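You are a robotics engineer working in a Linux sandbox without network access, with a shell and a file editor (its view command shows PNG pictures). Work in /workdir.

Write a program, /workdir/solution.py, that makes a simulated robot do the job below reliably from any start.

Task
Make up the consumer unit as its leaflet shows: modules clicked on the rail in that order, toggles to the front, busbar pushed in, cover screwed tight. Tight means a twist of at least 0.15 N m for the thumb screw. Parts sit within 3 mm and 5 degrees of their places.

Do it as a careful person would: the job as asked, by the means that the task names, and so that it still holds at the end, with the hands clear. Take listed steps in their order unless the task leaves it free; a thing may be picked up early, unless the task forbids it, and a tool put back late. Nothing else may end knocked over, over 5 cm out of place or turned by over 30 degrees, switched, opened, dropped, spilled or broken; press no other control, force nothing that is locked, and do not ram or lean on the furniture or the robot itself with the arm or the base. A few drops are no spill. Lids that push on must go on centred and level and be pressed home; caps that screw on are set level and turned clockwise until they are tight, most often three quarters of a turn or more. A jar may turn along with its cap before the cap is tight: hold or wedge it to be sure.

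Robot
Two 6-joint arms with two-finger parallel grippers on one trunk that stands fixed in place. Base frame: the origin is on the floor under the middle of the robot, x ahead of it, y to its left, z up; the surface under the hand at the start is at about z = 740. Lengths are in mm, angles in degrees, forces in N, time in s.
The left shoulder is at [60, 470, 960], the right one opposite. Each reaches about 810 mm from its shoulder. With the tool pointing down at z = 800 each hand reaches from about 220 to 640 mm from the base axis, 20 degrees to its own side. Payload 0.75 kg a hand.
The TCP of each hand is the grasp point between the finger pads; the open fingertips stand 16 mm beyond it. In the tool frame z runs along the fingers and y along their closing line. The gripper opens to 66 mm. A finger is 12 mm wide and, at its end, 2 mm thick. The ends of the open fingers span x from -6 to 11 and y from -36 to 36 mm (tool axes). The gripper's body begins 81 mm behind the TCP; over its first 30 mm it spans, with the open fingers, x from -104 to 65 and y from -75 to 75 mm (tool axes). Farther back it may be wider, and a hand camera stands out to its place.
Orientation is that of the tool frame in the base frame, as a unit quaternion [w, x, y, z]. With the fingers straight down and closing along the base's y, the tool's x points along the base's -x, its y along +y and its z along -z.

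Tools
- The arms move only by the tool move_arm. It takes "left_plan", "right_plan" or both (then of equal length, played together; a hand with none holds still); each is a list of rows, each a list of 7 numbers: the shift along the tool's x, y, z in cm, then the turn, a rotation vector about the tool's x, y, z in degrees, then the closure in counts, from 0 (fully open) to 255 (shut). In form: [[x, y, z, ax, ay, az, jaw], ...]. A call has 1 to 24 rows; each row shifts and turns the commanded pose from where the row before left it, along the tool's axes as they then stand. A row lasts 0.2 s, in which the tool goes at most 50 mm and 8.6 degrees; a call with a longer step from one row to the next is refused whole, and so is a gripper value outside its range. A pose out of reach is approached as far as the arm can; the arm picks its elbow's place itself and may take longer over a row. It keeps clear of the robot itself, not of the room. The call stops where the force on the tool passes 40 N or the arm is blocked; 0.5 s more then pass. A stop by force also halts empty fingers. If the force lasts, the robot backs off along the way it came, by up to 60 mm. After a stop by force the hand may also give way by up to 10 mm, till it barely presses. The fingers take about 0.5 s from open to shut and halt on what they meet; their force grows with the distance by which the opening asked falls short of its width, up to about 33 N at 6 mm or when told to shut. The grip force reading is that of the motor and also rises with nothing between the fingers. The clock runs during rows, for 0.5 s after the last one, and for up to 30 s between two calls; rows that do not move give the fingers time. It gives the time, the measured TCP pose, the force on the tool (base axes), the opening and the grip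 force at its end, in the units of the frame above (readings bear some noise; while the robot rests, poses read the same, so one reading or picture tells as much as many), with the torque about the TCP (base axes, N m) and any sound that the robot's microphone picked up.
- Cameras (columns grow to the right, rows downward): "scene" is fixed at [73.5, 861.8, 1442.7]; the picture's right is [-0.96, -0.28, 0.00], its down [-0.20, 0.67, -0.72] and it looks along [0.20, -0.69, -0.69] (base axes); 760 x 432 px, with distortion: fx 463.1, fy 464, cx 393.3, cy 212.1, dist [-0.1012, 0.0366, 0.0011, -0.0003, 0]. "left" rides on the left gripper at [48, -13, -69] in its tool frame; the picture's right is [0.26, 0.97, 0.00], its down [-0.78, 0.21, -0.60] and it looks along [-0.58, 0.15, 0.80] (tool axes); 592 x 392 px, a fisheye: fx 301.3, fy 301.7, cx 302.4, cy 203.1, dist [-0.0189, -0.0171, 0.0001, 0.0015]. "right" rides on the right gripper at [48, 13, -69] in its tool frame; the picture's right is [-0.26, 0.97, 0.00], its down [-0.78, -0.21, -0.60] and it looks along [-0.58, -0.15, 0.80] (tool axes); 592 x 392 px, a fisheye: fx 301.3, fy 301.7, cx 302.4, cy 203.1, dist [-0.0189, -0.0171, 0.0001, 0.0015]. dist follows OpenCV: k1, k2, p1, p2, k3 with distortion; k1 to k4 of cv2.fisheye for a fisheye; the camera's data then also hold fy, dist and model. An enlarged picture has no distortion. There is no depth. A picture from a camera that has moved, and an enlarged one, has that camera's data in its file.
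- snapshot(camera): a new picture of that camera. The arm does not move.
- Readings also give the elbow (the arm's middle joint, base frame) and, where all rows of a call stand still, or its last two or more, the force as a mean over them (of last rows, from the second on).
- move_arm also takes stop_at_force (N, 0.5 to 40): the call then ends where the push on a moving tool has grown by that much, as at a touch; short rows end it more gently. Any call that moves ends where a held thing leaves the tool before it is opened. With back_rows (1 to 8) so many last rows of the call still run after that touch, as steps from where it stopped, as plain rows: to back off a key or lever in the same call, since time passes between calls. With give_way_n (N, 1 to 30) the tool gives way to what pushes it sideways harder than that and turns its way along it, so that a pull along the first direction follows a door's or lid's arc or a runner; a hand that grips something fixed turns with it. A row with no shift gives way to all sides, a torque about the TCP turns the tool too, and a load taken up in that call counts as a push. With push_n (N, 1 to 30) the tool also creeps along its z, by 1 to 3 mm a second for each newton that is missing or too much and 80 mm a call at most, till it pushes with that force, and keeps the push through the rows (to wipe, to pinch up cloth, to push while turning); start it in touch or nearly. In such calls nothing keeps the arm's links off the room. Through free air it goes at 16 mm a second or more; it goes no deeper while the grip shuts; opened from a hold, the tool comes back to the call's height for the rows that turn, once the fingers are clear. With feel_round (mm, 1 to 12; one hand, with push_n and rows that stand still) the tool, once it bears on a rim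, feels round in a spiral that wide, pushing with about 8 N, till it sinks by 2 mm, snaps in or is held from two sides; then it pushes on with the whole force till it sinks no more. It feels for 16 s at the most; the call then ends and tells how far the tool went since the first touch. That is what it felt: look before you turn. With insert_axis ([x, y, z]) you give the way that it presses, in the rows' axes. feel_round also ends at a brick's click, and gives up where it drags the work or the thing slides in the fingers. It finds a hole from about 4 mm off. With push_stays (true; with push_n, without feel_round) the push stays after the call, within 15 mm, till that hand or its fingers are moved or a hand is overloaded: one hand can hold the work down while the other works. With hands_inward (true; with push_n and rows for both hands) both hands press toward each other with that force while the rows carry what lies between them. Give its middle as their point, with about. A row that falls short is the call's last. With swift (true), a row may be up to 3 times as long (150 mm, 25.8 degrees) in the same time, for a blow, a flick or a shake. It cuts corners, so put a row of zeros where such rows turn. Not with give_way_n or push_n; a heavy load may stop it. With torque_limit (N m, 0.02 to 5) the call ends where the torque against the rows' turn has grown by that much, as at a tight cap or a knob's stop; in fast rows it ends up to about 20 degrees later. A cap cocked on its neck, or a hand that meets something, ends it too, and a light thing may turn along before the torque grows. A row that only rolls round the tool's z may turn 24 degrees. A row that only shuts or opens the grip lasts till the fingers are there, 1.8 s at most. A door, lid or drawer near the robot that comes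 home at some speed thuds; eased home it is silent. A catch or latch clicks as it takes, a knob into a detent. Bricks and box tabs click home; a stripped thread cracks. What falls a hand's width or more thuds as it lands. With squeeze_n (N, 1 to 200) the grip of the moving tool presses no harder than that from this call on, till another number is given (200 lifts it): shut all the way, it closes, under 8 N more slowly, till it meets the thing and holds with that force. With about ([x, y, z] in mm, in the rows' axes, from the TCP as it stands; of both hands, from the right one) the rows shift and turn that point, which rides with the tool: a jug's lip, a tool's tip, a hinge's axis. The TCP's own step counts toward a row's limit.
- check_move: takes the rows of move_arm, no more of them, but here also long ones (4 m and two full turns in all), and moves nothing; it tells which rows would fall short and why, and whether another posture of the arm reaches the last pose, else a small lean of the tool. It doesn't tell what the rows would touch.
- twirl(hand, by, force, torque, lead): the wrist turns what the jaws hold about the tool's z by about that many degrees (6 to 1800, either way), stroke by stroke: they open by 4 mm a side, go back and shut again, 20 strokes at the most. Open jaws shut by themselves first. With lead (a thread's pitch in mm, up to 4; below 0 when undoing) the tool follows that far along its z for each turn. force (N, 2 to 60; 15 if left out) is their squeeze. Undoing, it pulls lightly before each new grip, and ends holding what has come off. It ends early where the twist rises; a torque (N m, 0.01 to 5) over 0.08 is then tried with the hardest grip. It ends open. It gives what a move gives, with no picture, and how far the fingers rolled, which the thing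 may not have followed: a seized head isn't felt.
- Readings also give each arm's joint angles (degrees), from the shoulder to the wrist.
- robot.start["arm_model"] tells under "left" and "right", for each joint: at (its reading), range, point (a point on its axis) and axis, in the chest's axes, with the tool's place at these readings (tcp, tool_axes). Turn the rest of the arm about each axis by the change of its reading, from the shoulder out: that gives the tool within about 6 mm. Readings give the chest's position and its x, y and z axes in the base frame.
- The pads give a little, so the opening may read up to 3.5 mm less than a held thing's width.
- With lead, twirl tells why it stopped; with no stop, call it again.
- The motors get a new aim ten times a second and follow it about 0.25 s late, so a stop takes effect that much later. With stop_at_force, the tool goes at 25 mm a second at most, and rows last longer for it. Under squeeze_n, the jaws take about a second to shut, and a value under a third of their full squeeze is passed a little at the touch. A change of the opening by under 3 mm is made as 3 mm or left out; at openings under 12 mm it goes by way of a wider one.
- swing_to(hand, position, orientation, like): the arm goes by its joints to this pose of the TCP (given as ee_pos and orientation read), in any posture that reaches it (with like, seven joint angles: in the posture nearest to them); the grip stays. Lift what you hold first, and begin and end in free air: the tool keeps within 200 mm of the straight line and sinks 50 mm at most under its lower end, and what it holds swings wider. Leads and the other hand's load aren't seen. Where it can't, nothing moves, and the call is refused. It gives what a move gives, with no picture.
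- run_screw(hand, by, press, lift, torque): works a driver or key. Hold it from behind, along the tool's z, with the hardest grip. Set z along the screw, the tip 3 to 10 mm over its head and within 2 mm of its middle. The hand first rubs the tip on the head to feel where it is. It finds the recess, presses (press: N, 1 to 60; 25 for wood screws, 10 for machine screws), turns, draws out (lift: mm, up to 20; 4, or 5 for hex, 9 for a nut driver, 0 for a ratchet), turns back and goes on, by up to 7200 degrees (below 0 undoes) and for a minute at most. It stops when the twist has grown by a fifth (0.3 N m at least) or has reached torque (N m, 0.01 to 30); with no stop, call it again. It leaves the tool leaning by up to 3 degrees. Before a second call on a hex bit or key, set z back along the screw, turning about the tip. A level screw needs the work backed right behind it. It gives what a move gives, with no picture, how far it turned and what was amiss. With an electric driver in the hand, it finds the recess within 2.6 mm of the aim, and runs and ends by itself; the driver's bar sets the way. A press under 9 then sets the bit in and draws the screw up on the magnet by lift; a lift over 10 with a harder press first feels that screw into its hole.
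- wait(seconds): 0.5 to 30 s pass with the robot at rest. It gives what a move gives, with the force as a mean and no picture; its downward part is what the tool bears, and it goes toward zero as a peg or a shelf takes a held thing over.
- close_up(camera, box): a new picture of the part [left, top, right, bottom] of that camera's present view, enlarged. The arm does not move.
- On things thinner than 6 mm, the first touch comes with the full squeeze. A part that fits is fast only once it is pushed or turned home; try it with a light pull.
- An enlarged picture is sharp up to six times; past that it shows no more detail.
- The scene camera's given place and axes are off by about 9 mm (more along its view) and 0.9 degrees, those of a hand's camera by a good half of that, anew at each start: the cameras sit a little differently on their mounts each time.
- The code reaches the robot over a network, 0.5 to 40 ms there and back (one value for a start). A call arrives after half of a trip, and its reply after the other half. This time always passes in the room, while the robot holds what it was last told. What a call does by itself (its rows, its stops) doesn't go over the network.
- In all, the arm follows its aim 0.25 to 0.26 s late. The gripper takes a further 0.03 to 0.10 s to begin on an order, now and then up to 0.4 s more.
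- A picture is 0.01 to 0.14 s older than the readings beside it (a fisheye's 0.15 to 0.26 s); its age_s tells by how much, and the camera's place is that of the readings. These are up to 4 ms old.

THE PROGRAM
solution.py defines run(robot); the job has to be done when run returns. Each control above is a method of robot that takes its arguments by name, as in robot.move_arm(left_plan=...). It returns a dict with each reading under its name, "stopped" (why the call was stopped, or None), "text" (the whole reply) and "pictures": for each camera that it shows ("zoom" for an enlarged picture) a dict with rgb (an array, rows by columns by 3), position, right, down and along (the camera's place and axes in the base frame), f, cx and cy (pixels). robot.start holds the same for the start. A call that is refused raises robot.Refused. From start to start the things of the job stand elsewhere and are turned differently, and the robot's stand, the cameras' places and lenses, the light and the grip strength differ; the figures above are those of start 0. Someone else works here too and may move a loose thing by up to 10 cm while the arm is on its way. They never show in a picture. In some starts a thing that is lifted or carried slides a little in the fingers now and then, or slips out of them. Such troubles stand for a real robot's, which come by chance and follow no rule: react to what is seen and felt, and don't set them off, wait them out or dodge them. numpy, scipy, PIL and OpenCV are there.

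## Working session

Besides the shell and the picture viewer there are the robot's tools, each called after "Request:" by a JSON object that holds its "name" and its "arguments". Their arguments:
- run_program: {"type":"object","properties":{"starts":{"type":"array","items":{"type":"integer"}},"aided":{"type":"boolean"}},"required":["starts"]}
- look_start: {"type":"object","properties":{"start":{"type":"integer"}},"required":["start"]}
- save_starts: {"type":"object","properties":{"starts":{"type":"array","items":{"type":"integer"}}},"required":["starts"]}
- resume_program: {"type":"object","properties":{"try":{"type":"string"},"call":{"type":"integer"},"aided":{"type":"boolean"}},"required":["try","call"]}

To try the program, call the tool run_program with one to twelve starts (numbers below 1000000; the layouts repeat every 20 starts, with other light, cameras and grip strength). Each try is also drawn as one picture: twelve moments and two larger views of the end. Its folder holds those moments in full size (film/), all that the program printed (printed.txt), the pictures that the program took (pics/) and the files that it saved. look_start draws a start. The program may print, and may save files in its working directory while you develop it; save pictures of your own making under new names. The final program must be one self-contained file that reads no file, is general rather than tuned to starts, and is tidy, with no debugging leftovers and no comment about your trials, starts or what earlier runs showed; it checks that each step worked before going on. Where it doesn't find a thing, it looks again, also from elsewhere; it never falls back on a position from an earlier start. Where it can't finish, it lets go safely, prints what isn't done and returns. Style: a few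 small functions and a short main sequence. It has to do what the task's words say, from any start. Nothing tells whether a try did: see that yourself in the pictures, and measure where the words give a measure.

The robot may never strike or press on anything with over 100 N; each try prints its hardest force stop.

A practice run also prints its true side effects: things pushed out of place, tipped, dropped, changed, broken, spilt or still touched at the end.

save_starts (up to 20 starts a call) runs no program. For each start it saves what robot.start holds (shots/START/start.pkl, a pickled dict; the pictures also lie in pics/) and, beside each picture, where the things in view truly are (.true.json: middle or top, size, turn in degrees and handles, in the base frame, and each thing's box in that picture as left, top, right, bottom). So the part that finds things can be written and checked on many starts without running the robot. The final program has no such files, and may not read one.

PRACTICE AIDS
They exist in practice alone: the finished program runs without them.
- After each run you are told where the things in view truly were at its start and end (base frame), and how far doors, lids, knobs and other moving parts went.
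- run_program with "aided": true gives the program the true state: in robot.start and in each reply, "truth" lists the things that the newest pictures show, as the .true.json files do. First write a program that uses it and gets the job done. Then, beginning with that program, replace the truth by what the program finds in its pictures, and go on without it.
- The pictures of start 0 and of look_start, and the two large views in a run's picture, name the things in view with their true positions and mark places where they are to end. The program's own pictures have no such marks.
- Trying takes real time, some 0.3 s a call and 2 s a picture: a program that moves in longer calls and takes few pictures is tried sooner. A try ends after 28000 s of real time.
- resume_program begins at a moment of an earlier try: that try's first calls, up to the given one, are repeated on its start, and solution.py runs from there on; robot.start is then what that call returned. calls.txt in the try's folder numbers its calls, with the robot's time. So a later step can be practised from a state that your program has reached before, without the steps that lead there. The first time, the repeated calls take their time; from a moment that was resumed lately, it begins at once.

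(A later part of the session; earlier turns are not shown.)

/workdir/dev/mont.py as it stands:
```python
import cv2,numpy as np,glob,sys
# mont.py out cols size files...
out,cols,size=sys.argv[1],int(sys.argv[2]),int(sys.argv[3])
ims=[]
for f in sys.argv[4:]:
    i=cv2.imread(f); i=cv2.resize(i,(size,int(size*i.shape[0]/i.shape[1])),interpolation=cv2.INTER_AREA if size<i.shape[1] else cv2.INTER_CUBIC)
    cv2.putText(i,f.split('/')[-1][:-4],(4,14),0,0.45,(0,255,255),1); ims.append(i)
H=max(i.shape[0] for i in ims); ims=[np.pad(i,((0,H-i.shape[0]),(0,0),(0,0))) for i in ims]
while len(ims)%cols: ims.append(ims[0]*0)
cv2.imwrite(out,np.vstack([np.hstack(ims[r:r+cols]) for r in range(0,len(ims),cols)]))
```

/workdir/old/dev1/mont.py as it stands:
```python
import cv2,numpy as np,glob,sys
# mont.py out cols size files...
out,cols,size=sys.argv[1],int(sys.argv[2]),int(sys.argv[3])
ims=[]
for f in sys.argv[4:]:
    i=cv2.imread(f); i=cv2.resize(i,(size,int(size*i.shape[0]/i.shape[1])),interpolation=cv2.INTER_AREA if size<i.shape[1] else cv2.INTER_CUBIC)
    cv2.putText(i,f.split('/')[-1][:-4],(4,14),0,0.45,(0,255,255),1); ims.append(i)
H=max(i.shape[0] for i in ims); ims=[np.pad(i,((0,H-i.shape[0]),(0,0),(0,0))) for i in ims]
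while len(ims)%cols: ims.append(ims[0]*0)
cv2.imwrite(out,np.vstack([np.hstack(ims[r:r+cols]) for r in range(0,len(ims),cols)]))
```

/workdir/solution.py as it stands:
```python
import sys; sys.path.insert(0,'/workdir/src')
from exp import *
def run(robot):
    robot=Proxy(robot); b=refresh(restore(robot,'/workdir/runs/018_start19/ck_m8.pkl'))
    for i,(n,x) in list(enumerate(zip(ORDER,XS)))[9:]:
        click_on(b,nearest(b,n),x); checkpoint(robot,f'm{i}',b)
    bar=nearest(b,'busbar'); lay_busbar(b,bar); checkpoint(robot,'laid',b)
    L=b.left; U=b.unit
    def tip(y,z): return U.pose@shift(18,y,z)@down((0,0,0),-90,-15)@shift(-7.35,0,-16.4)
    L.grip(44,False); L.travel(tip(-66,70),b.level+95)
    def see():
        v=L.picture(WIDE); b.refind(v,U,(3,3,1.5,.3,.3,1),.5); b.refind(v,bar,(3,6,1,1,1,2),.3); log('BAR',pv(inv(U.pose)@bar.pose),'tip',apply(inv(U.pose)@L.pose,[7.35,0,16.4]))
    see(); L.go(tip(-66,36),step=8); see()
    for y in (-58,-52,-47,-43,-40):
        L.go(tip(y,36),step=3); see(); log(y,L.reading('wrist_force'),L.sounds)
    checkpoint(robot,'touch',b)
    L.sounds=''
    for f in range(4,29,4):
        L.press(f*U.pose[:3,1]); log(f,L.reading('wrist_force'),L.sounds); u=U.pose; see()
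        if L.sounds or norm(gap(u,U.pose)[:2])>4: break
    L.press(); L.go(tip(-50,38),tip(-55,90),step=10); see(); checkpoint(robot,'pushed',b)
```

```bash
cd /workdir && cat runs/019_start19/dev.log | sed 's/\[ */[/g; s/  */ /g' | cut -c1-110; ls runs/019_start19/ov | tr '\n' ' '
```

```text
TAKE busbar left [438.14 363.31 749.1 0. 0. -89.56] tool z [-0. 0. -1.] (13.5, 42, 0.0, True) t 441.8
 refind busbar 0.86 [-4.97 0.77 -0.55 -0.21 -0.53 -0.05] 109
 at [0.21 -0.05 0.52 0.12 0.2 0.39]
 settled [0.21 -0.05 0.52 0.12 0.2 0.39]
 held busbar 0.91 [-0.34 -0.16 -2.2 1.09 -1.27 -0.31] w 13.0 110
 grip vs plan [0.1 0.32 -2.22 -1.27 -0.98 0.25]
 held busbar 0.92 [0.31 0.01 -0.01 -0.1 1.94 -0.02] w 13.0 111
 refind unit 0.77 [-0.57 0.35 -0.46 0.09 0.15 0.12] 112
 off [-0.87 1.36 72.83 0.57 -1.85 -0.16]
 held busbar 0.93 [0.02 -0.05 0.09 0.02 0.21 0.01] w 13.0 113
 refind unit 0.77 [0.17 -0.69 0.35 -0.14 0. 0.13] 114
 off [-0.39 -0.75 34.9 0.03 -0.35 -0.17]
 held busbar 0.88 [-0.07 -0.06 -0.1 0.28 -0.52 -0.05] w 13.0 115
 refind unit 0.77 [0.28 -0.13 0.16 -0.12 0.01 -0.1 ] 116
 off [-1.42 -2.21 7. 0.05 0.77 -0.09]
 lower [0. 0.] [-0.51 0.18 1.26 -0.36 -0.12 -0.1 ] [-0.9, -2.4, 9.1]
 held busbar 0.90 [-0.11 -0.11 0.29 0.5 -0.35 0.03] w 13.0 117
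 refind unit 0.76 [-0.61 0.7 -0.32 0.11 0.08 -0.07] 118
 off [1.22 0.91 0.86 0.29 -0.03 -0.01]
CHECKPOINT laid call 300
 refind unit 0.77 [0.3 -0.97 0.06 0.07 -0.25 -0.1 ] 119
 refind busbar 0.77 [-0.29 -0.58 -0.28 0.46 0.24 0.2 ] 120
BAR [17.86 -50.83 30.73 -0.13 0.48 0.3 ] tip [17.01 -63.27 71.98]
 refind unit 0.79 [0.28 0.13 0.33 0.18 -0.08 0.03] 121
 refind busbar 0.78 [0.16 0.1 -0.3 0.53 0.55 0.08] 122
BAR [17.77 -50.92 30.22 -0.76 0.83 0.35] tip [17.28 -65.2 46.7 ]
 refind unit 0.75 [-1.37 1.15 0.17 0.18 0.1 -0.03] 123
 refind busbar 0.75 [-0.84 0.96 -0.93 -0.16 -1.81 -0.08] 124
BAR [17.9 -50.44 29.09 1.15 0.48 0.33] tip [18.84 -58.78 35.57]
-58 [-4.4, 4.0, 5.4] snap
 refind unit 0.70 [0.09 -0.57 -0.06 -0.21 -0.09 0.14] 125
 refind busbar 0.77 [5.85 -0.36 0.13 0.02 -0.8 -0.81] 126
BAR [17.72 -44.68 29.27 1.87 0.67 -0.62] tip [19.79 -52.92 35.91]
-52 [-5.5, 5.8, 0.8] snap
 refind unit 0.76 [0.5 0.49 -0.22 0.04 -0.25 -0.09] 127
 refind busbar 0.82 [5.53 0.74 -0.37 -0.5 -0.13 0.49] 128
BAR [17.56 -39.49 29.28 1.74 0.15 -0.04] tip [16.7 -47.68 35.5 ]
-47 [-6.9, 4.7, 3.8] snap
 refind unit 0.76 [-0.16 0.17 0.26 -0.01 0.1 0.05] 129
 refind busbar 0.89 [4.5 0.29 0.59 -1.24 0.22 0.13] 130
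BAR [17.45 -34.9 29.5 1.61 -1.08 0.05] tip [18.02 -43.06 36.28]
-43 [-7.3, 4.4, 2.9] snap
 refind unit 0.77 [0.22 0.67 -0.61 0.06 0.18 -0.03] 131
 refind busbar 0.93 [2. 0.9 -0.28 0.07 0.23 -0.33] 132
BAR [17.22 -33.21 29.73 1.55 -1.08 -0.25] tip [19.77 -41.17 34.92]
-40 [-9.6, 0.7, 4.6] snap
CHECKPOINT touch call 315
4 [-8.6, -1.6, -0.5] 
 refind unit 0.76 [0.78 -1.67 1.17 -0.09 -0.16 -0. ] 133
 refind busbar 0.92 [0.59 -1.78 0.88 -0.25 0.19 0.03] 134
BAR [17.37 -33.32 29.51 1.21 -1.23 -0.21] tip [18.05 -40.96 34.23]
8 [-9.5, -3.9, -7.2] 
 refind unit 0.77 [0.34 0.16 -0.02 -0.03 -0.06 0.05] 135
 refind busbar 0.93 [0.25 0.24 0.05 0.04 0.21 0.03] 136
BAR [17.29 -33.4 29.6 0.94 -1.16 -0.22] tip [17.56 -41.03 34.25]
12 [-9.5, -5.2, -9.2] 
 refind unit 0.78 [0.32 0.09 -0.56 0.09 0.04 -0.04] 137
 refind busbar 0.92 [0.43 0.22 -0.47 0.02 -0.1 -0.05] 138
BAR [17.13 -33.3 29.7 1.07 -1.23 -0.23] tip [16.43 -41. 34.25]
16 [-13.1, -4.0, -6.9] 
 refind unit 0.78 [0.32 -0.39 0.17 -0.07 0.04 0.03] 139
 refind busbar 0.94 [0.26 -0.61 0.02 -0.04 0.16 -0.02] 140
BAR [17.37 -33.38 29.51 0.95 -1.19 -0.28] tip [15.59 -40.93 34.44]
20 [-13.9, -8.8, -2.6] 
 refind unit 0.79 [0.17 1.1 -0.18 0.13 -0.05 0.03] 141
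 refind busbar 0.94 [0.21 1.41 0.05 0.04 0.05 0.03] 142
BAR [16.98 -33.32 29.81 0.85 -1.28 -0.28] tip [13.64 -40.86 34.26]
24 [-13.5, -10.9, -6.6] 
 refind unit 0.79 [0.55 -0.49 0.1 -0.03 0.01 0.03] 143
 refind busbar 0.94 [0.54 -0.46 0.04 -0.03 0.12 -0.02] 144
BAR [16.95 -33.34 29.74 0.74 -1.29 -0.33] tip [9.72 -40.84 33.62]
28 [-13.9, -11.1, -8.0] 
 refind unit 0.79 [0.26 -0.03 -0.02 -0.03 -0.01 0.02] 145
 refind busbar 0.95 [0.19 -0.01 -0.12 0.05 0.08 0.01] 146
BAR [16.93 -33.41 29.63 0.66 -1.2 -0.33] tip [6.32 -40.83 33.43]
 refind unit 0.78 [-0.52 0.55 -0.74 -0.02 0.15 -0.13] 147
 refind busbar 0.92 [-0.56 0.43 -0.53 -1.15 -0.15 -0.07] 148
BAR [17.13 -33.49 29.75 0.95 -2.33 -0.27] tip [11.61 -58.9 88.85]
CHECKPOINT pushed call 332
109_busbar.jpg 110_held.jpg 111_held.jpg 112_unit.jpg 113_held.jpg 114_unit.jpg 115_held.jpg 116_unit.jpg 117_held.jpg 118_unit.jpg 119_unit.jpg 120_busbar.jpg 121_unit.jpg 122_busbar.jpg 123_unit.jpg 124_busbar.jpg 125_unit.jpg 126_busbar.jpg 127_unit.jpg 128_busbar.jpg 129_unit.jpg 130_busbar.jpg 131_unit.jpg 132_busbar.jpg 133_unit.jpg 134_busbar.jpg 135_unit.jpg 136_busbar.jpg 137_unit.jpg 138_busbar.jpg 139_unit.jpg 140_busbar.jpg 141_unit.jpg 142_busbar.jpg 143_unit.jpg 144_busbar.jpg 145_unit.jpg 146_busbar.jpg 147_unit.jpg 148_busbar.jpg 
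```

```bash
cd /workdir && tail -22 runs/019_start19/calls.log | cut -c1-170; python3 dev/mont.py tmp/a.png 3 500 runs/019_start19/ov/{110,117,122,128,132,148}_*
```

```text
295 470.7 move_arm {'left_plan': 2} [240.0, 320.0, 804.9] F [-7.4, 3.3, 1.5] M [-0.01, -0.1, -0.06] w 13.0 29.6 
296 472.0 move_arm {'left_plan': 4} [239.4, 320.9, 800.7] F [-0.9, -2.4, 9.1] M [0.38, 0.26, -0.1] w 13.0 30.3 
298 475.7 move_arm {'left_plan': 2} [239.8, 321.2, 800.7] F [-6.4, 2.7, -1.0] M [-0.27, -0.24, 0.07] w 13.0 30.3 
299 476.6 move_arm {'left_plan': 1} [240.6, 321.0, 800.7] F [1.4, -1.6, 0.6] M [0.27, 0.28, -0.07] w 19.8 0.1 
300 478.3 move_arm {'left_plan': 6} [243.4, 320.9, 855.6] F [-0.7, -1.6, -10.4] M [-0.25, -0.25, 0.06] w 19.8 0.1 
301 483.9 move_arm {'left_plan': 24} [225.1, 314.0, 866.4] F [5.4, -4.9, -4.1] M [0.02, 0.0, -0.01] w 43.8 0.0 
302 487.9 move_arm {'left_plan': 17} [209.9, 309.4, 833.3] F [0.7, 0.1, 7.0] M [0.28, 0.09, 0.14] w 43.8 0.0 
304 492.9 move_arm {'left_plan': 8} [207.5, 309.6, 808.6] F [0.4, -1.0, 6.0] M [0.34, 0.06, 0.18] w 43.8 0.0 
306 498.2 move_arm {'left_plan': 8} [214.1, 308.1, 798.2] F [-4.4, 4.0, 5.4] M [0.34, 0.02, 0.15] w 43.8 0.1 
308 503.0 move_arm {'left_plan': 6} [219.8, 307.0, 798.3] F [-5.5, 5.8, 0.8] M [-0.34, -0.07, -0.16] w 43.8 0.1 
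310 508.1 move_arm {'left_plan': 6} [225.4, 309.7, 797.8] F [-6.9, 4.7, 3.8] M [0.31, -0.01, 0.06] w 43.8 0.1 
312 512.6 move_arm {'left_plan': 4} [229.9, 308.8, 798.7] F [-7.3, 4.4, 2.9] M [0.01, -0.01, -0.03] w 43.8 0.0 
314 516.8 move_arm {'left_plan': 4} [232.1, 308.2, 797.0] F [-9.6, 0.7, 4.6] M [0.16, 0.09, -0.07] w 43.8 0.0 
316 520.5 move_arm {'left_plan': 2} [232.4, 308.7, 796.6] F [-8.6, -1.6, -0.5] M [0.15, 0.28, 0.01] w 43.8 0.1 
318 524.3 move_arm {'left_plan': 2} [232.8, 309.5, 796.8] F [-9.5, -3.9, -7.2] M [-0.06, 0.14, -0.13] w 43.8 0.0 
320 528.3 move_arm {'left_plan': 2} [233.1, 310.5, 797.1] F [-9.5, -5.2, -9.2] M [-0.35, 0.1, -0.21] w 43.8 0.1 
322 532.1 move_arm {'left_plan': 2} [233.7, 311.4, 797.3] F [-13.1, -4.0, -6.9] M [-0.19, 0.12, -0.19] w 43.8 0.0 
324 535.8 move_arm {'left_plan': 2} [234.2, 314.0, 796.8] F [-13.9, -8.8, -2.6] M [0.27, 0.4, 0.12] w 43.8 0.1 
326 539.6 move_arm {'left_plan': 2} [234.5, 317.3, 796.6] F [-13.5, -10.9, -6.6] M [0.34, 0.34, 0.0] w 43.8 0.0 
328 543.1 move_arm {'left_plan': 2} [235.0, 320.5, 796.4] F [-13.9, -11.1, -8.0] M [0.38, 0.34, -0.03] w 43.8 0.1 
330 546.8 move_arm {'left_plan': 2} [230.9, 325.2, 794.7] F [4.3, -3.9, -7.4] M [-0.29, -0.12, -0.1] w 43.8 0.0 
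331 549.8 move_arm {'left_plan': 12} [217.0, 314.5, 851.3] F [0.1, -1.1, -11.0] M [-0.29, -0.16, -0.12] w 43.8 0.1 
```

View /workdir/tmp/a.png

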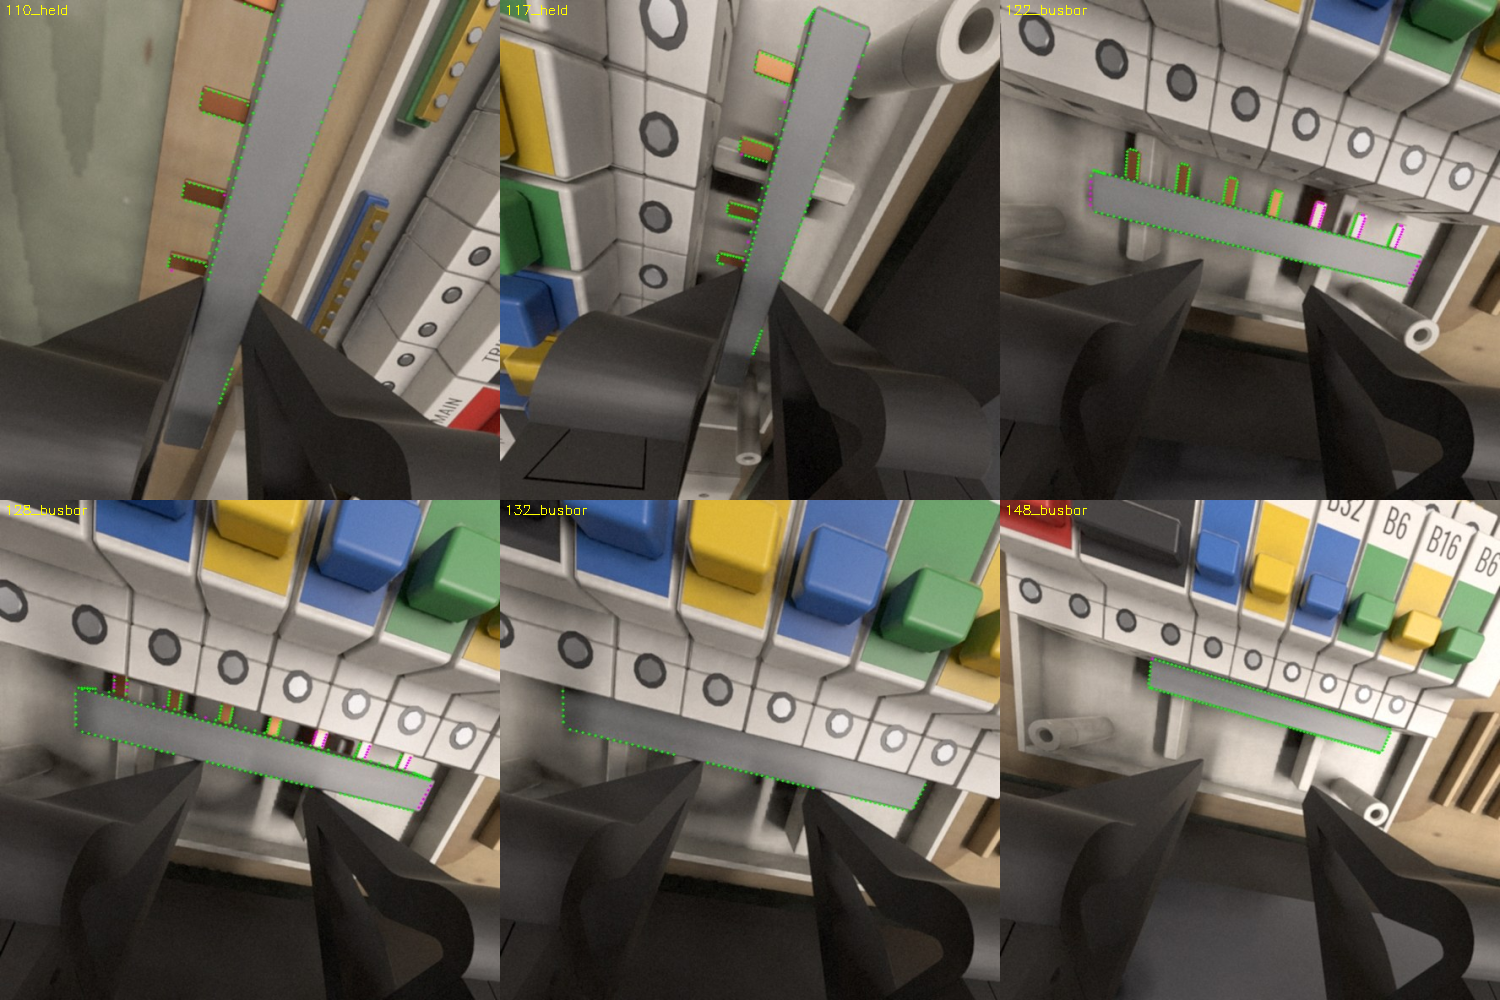

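```bash
cd /workdir; ls; wc -l src/*.py solution.py; cat src/geo.py src/vis.py
```

```text
dev
old
pics
runs
shots
solution.py
src
start0
tmp
  233 src/arm.py
   57 src/bench.py
   60 src/calib.py
   68 src/dbg.py
   37 src/exp.py
   71 src/geo.py
  154 src/job.py
  180 src/parts.py
   93 src/plan.py
  170 src/vis.py
   21 solution.py
 1144 total
from collections import namedtuple
from itertools import product

import cv2
import numpy as np
from scipy.optimize import least_squares
from scipy.spatial.transform import Rotation


# ---------------------------------------------------------------- rigid motions

def turn(x=0.0, y=0.0, z=0.0):
    """The 4x4 pose of a rotation vector in degrees."""
    T = np.eye(4)
    T[:3, :3] = cv2.Rodrigues(np.radians([x, y, z]).astype(float))[0]
    return T


def shift(x=0.0, y=0.0, z=0.0):
    T = np.eye(4)
    T[:3, 3] = x, y, z
    return T


def inv(T):
    out = np.eye(4)
    out[:3, :3] = T[:3, :3].T
    out[:3, 3] = -T[:3, :3].T @ T[:3, 3]
    return out


def apply(T, points):
    """The points as moved by a pose, or by each of a stack of poses."""
    moved = np.asarray(points, float) @ np.swapaxes(T[..., :3, :3], -1, -2)
    return moved + (T[:3, 3] if T.ndim == 2 else T[..., None, :3, 3])


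def rotvec(T):
    return np.degrees(Rotation.from_matrix(T[:3, :3]).as_rotvec())


def gap(A, B):
    """Shift (mm) and turn (degrees) that lead from pose A to pose B, in the outer axes."""
    return np.r_[B[:3, 3] - A[:3, 3], rotvec(B @ inv(A))]


def nudge(T, step):
    """The pose that lies at the given gap from T."""
    out = turn(*step[3:]) @ T
    out[:3, 3] = T[:3, 3] + step[:3]
    return out


def yaw_of(T):
    return np.degrees(np.arctan2(T[1, 0], T[0, 0]))


def box_corners(low, high):
    return np.array(list(product(*zip(low, high))), float)


def unit_vector(v):
    return v / np.linalg.norm(v, axis=-1, keepdims=True)


norm = np.linalg.norm


def down(place, yaw, tilt=0.0, roll=0.0):
    """The tool pointing down, its camera looking toward yaw; tilt swings the fingers that way."""
    return shift(*place) @ turn(z=yaw) @ turn(y=180 - tilt) @ turn(x=roll)
from geo import *


# ---------------------------------------------------------------- pictures and edge fits

class View:
    """An enlarged picture, its camera's pose, and the (shape, pose) pairs that may hide things."""

    def __init__(self, pic, pose, blockers=()):
        self.rgb = np.asarray(pic['rgb'])
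        self.img = cv2.GaussianBlur(np.log(self.rgb.astype(np.float32) + 25), (0, 0), 0.8)
        self.f, self.centre = pic['f'], np.array([pic['cx'], pic['cy']])
        self.pose, self.blockers = pose, list(blockers)

    def project(self, P):
        P = (P - self.pose[:3, 3]) @ self.pose[:3, :3]
        return P[..., :2] / np.maximum(P[..., 2:], 1e-3) * self.f + self.centre

    def inside(self, uv):
        return ((uv > 3) & (uv < np.array(self.rgb.shape[1::-1]) - 4)).all(-1)

    def sample(self, uv):
        return cv2.remap(self.img, uv.astype(np.float32), None, cv2.INTER_LINEAR, borderMode=cv2.BORDER_REPLICATE)

    def shows(self, P, others=()):
        """Which of the points are in the picture and not hidden."""
        ok = self.inside(self.project(P))
        for shape, T in [*self.blockers, *others]:
            back = inv(T)
            ok[ok] = ~shape.hides(apply(back, P[ok]), apply(back, self.pose[:3, 3]), 0.6)
        return ok


class Shape:
    """Edge samples and solid boxes of a thing. Loops run anticlockwise as seen; their tone tells
    whether the inside is darker (-1), brighter (+1), either (0), or by which colour it differs.
    Samples on a round face carry its normal and count only where they lie on the outline."""

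    def __init__(self):
        self.P, self.D, self.N, self.tone = np.zeros((4, 0, 3))
        self.boxes = np.zeros((0, 2, 3))

    def add(self, P, D, tone, normal=0.0):
        self.P = np.r_[self.P, P]
        self.D = np.r_[self.D, np.broadcast_to(D, P.shape)]
        self.N = np.r_[self.N, np.broadcast_to(normal, P.shape)]
        self.tone = np.r_[self.tone, np.broadcast_to(tone if np.ndim(tone) else np.array([0.5, 0.5, 1]) * tone, P.shape)]

    def path(self, points, tone=0, step=2.5, normal=0.0):
        points = np.array(points, float)
            n = max(1, int(norm(b - a) / step))
            self.add(a + np.outer((np.arange(n) + 1) / (n + 1), b - a), unit_vector(b - a), tone, normal)

    def rect(self, x0, x1, y0, y1, z, tone=0, step=2.5):
        self.path([(x0, y0, z), (x1, y0, z), (x1, y1, z), (x0, y1, z), (x0, y0, z)], tone, step)

    def ring(self, x, y, z, r, tone=0, n=12):
        a = np.arange(n) * 2 * np.pi / n
        self.add(np.c_[x + r * np.cos(a), y + r * np.sin(a), z + 0 * a], np.c_[-np.sin(a), np.cos(a), 0 * a], tone)

    def solid(self, x0, x1, y0, y1, z0, z1):
        self.boxes = np.r_[self.boxes, [np.sort([[x0, y0, z0], [x1, y1, z1]], axis=0)]]

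    def block(self, x0, x1, y0, y1, z0, z1, tone=0, step=2.5):
        """A solid box with its top and upright edges."""
        self.solid(x0, x1, y0, y1, z0, z1)
        self.rect(*sorted([x0, x1]), *sorted([y0, y1]), z1, tone, step)
        for x in x0, x1:
            for y in y0, y1:
                self.path([(x, y, z0), (x, y, z1)], 0, step)

    def cylinder(self, r, z0, z1, step=1.5):
        for a in np.radians(np.arange(0, 360, 15)):
            x, y = r * np.cos(a), r * np.sin(a)
            self.path([(x, y, z0), (x, y, z1)], 0, step, np.array([x, y, 0]) / r)
            if x > 0.01 and y > 0.01:
                self.solid(-x, x, -y, y, z0, z1)

    def join(self, other, offset):
        """Takes in another shape that has been fixed to this one at an offset."""
        self.add(other.P + offset, other.D, other.tone, other.N)
        self.boxes = np.r_[self.boxes, other.boxes + offset]
        buried = ((self.P[:, None] > self.boxes[:, 0] + 0.2) & (self.P[:, None] < self.boxes[:, 1] - 0.2)).all(2).any(1)
        self.P, self.D, self.N, self.tone = (a[~buried] for a in (self.P, self.D, self.N, self.tone))

    def hides(self, P, eye, grow):
        """Which points lie behind one of the boxes, as seen from the eye."""
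        ray = (eye - P)[:, None] + 1e-9
        a, b = (self.boxes[:, 0] - grow - P[:, None]) / ray, (self.boxes[:, 1] + grow - P[:, None]) / ray
        near, far = np.minimum(a, b).max(2), np.maximum(a, b).min(2)
        return ((near < far) & (far > 0) & (near < 1)).any(1)

    def seen_from(self, eye):
        """Which samples face the eye."""
        on_outline = np.abs((self.N * unit_vector(eye - self.P)).sum(1)) < 0.14
        return on_outline & ~self.hides(self.P, eye, -0.15)


def edge_marks(view, shape, T, others, reach):
    """For each visible sample: its place on the shape, the edge's normal in the picture, and the
    places along that normal and the strengths of the three best edges within reach pixels."""
    ok = shape.seen_from(apply(inv(T), view.pose[:3, 3]))
    ok[ok] = view.shows(apply(T, shape.P[ok]), others)
    uv = view.project(apply(T, shape.P))
    along = view.project(apply(T, shape.P + 0.5 * shape.D)) - uv
    length = norm(along, axis=1)
    ok &= length > 0.25 * np.median(length)
    if not ok.any():
        return np.zeros((0, 3)), np.zeros((0, 2)), np.zeros((0, 3)), np.zeros((0, 3))
    uv, along, tone = uv[ok], along[ok] / length[ok, None], shape.tone[ok, None]
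    normal = np.c_[along[:, 1], -along[:, 0]]
    steps = np.arange(-reach - 2, reach + 3)
    line = uv[:, None] + steps[:, None] * normal[:, None]
    profile = sum(view.sample(line + s * along[:, None]) for s in (-2, 0, 2)) / 3
    slope = profile[:, 2:] - profile[:, :-2]
    size = norm(slope, axis=2)
    left, mid, right = size[:, :-2], size[:, 1:-1], size[:, 2:]
    strength = ((mid >= left) & (mid > right)) * mid ** 2 / (mid ** 2 + 0.06 ** 2) * (0.7 + np.minimum(mid, 0.3))
    strength = strength * np.where((slope[:, 1:-1] * tone).sum(2) < 0, 1 - np.abs(tone).max(2), 1)
    place = steps[2:-2] + 0.5 * (left - right) / np.minimum(left - 2 * mid + right, -1e-6)
    best = np.argsort(-strength / (1 + (steps[2:-2] / (2 * reach)) ** 2), axis=1)[:, :3]
    place = np.take_along_axis(place, best, 1) + (uv * normal).sum(1, keepdims=True)
    return shape.P[ok], normal, place, np.take_along_axis(strength, best, 1)


def edge_rows(view, T, marks, sigma):
    """Soft matches of samples to their edges: miss in pixels, weight, and pixels per gap of T."""
    P, normal, place, strength = marks
    P = apply(T, P)
    now = (view.project(P) * normal).sum(1)
    miss = place - now[:, None]
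    w = strength * np.exp(-0.5 * np.minimum((miss / sigma) ** 2, 60))
    total = w.sum(1)
    slope = np.stack([(view.project(P + 0.05 * e) * normal).sum(1) - now for e in np.eye(3)], 1) / 0.05
    return np.c_[(w * miss).sum(1) / (total + 1e-12), total / (total + 0.25),
                 slope, np.radians(np.cross(P - T[:3, 3], slope))]


def fit(sights, T, spread, reaches=(10, 5, 3), others=(), anchor=None, axes=np.eye(3)):
    """Refines a pose T on the edges in (view, shape) pairs. It is drawn toward the anchor, with a
    spread in mm and degrees along the axes. Gives the pose and the share of edges found."""
    anchor = T if anchor is None else anchor
    axes = np.kron(np.eye(2), axes)
    stiff = axes @ np.diag(1 / np.square(spread)) @ axes.T

    def rows(sigma):
        return np.vstack([edge_rows(view, T, m, sigma) for (view, _), m in zip(sights, marks)])

    for reach in reaches:
        marks = [edge_marks(view, shape, T, others, reach) for view, shape in sights]
        if sum(len(m[0]) for m in marks) < 15:
            return T, 0.0
        for sigma in np.geomspace(0.6 * reach, max(0.7, 0.2 * reach), 4):
            r = rows(sigma)
            weighed = r[:, 2:].T * r[:, 1] / (1.5 * sigma) ** 2 * min(1, 400 / reach / len(r))
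            T = nudge(T, np.linalg.solve(weighed @ r[:, 2:] + stiff, weighed @ r[:, 0] + stiff @ gap(T, anchor)))
    return T, rows(0.9)[:, 1].mean() / 0.8 - 0.004 * gap(T, anchor) @ stiff @ gap(T, anchor)


def best_fit(sights, T, spread, tries=12, **options):
    """The best of several fits that start round T; a clearly good one ends the search."""
    steps = np.random.default_rng(0).normal(size=(tries, 6)) * spread * 0.8
    steps[0] = 0
    best = T, 0.0
    for step in steps @ np.kron(np.eye(2), options.get('axes', np.eye(3))).T:
        best = max(best, fit(sights, nudge(T, step), spread, (20, 10, 5, 3), anchor=T, **options), key=lambda r: r[1])
        if best[1] > 0.88:
            break
    return best
```

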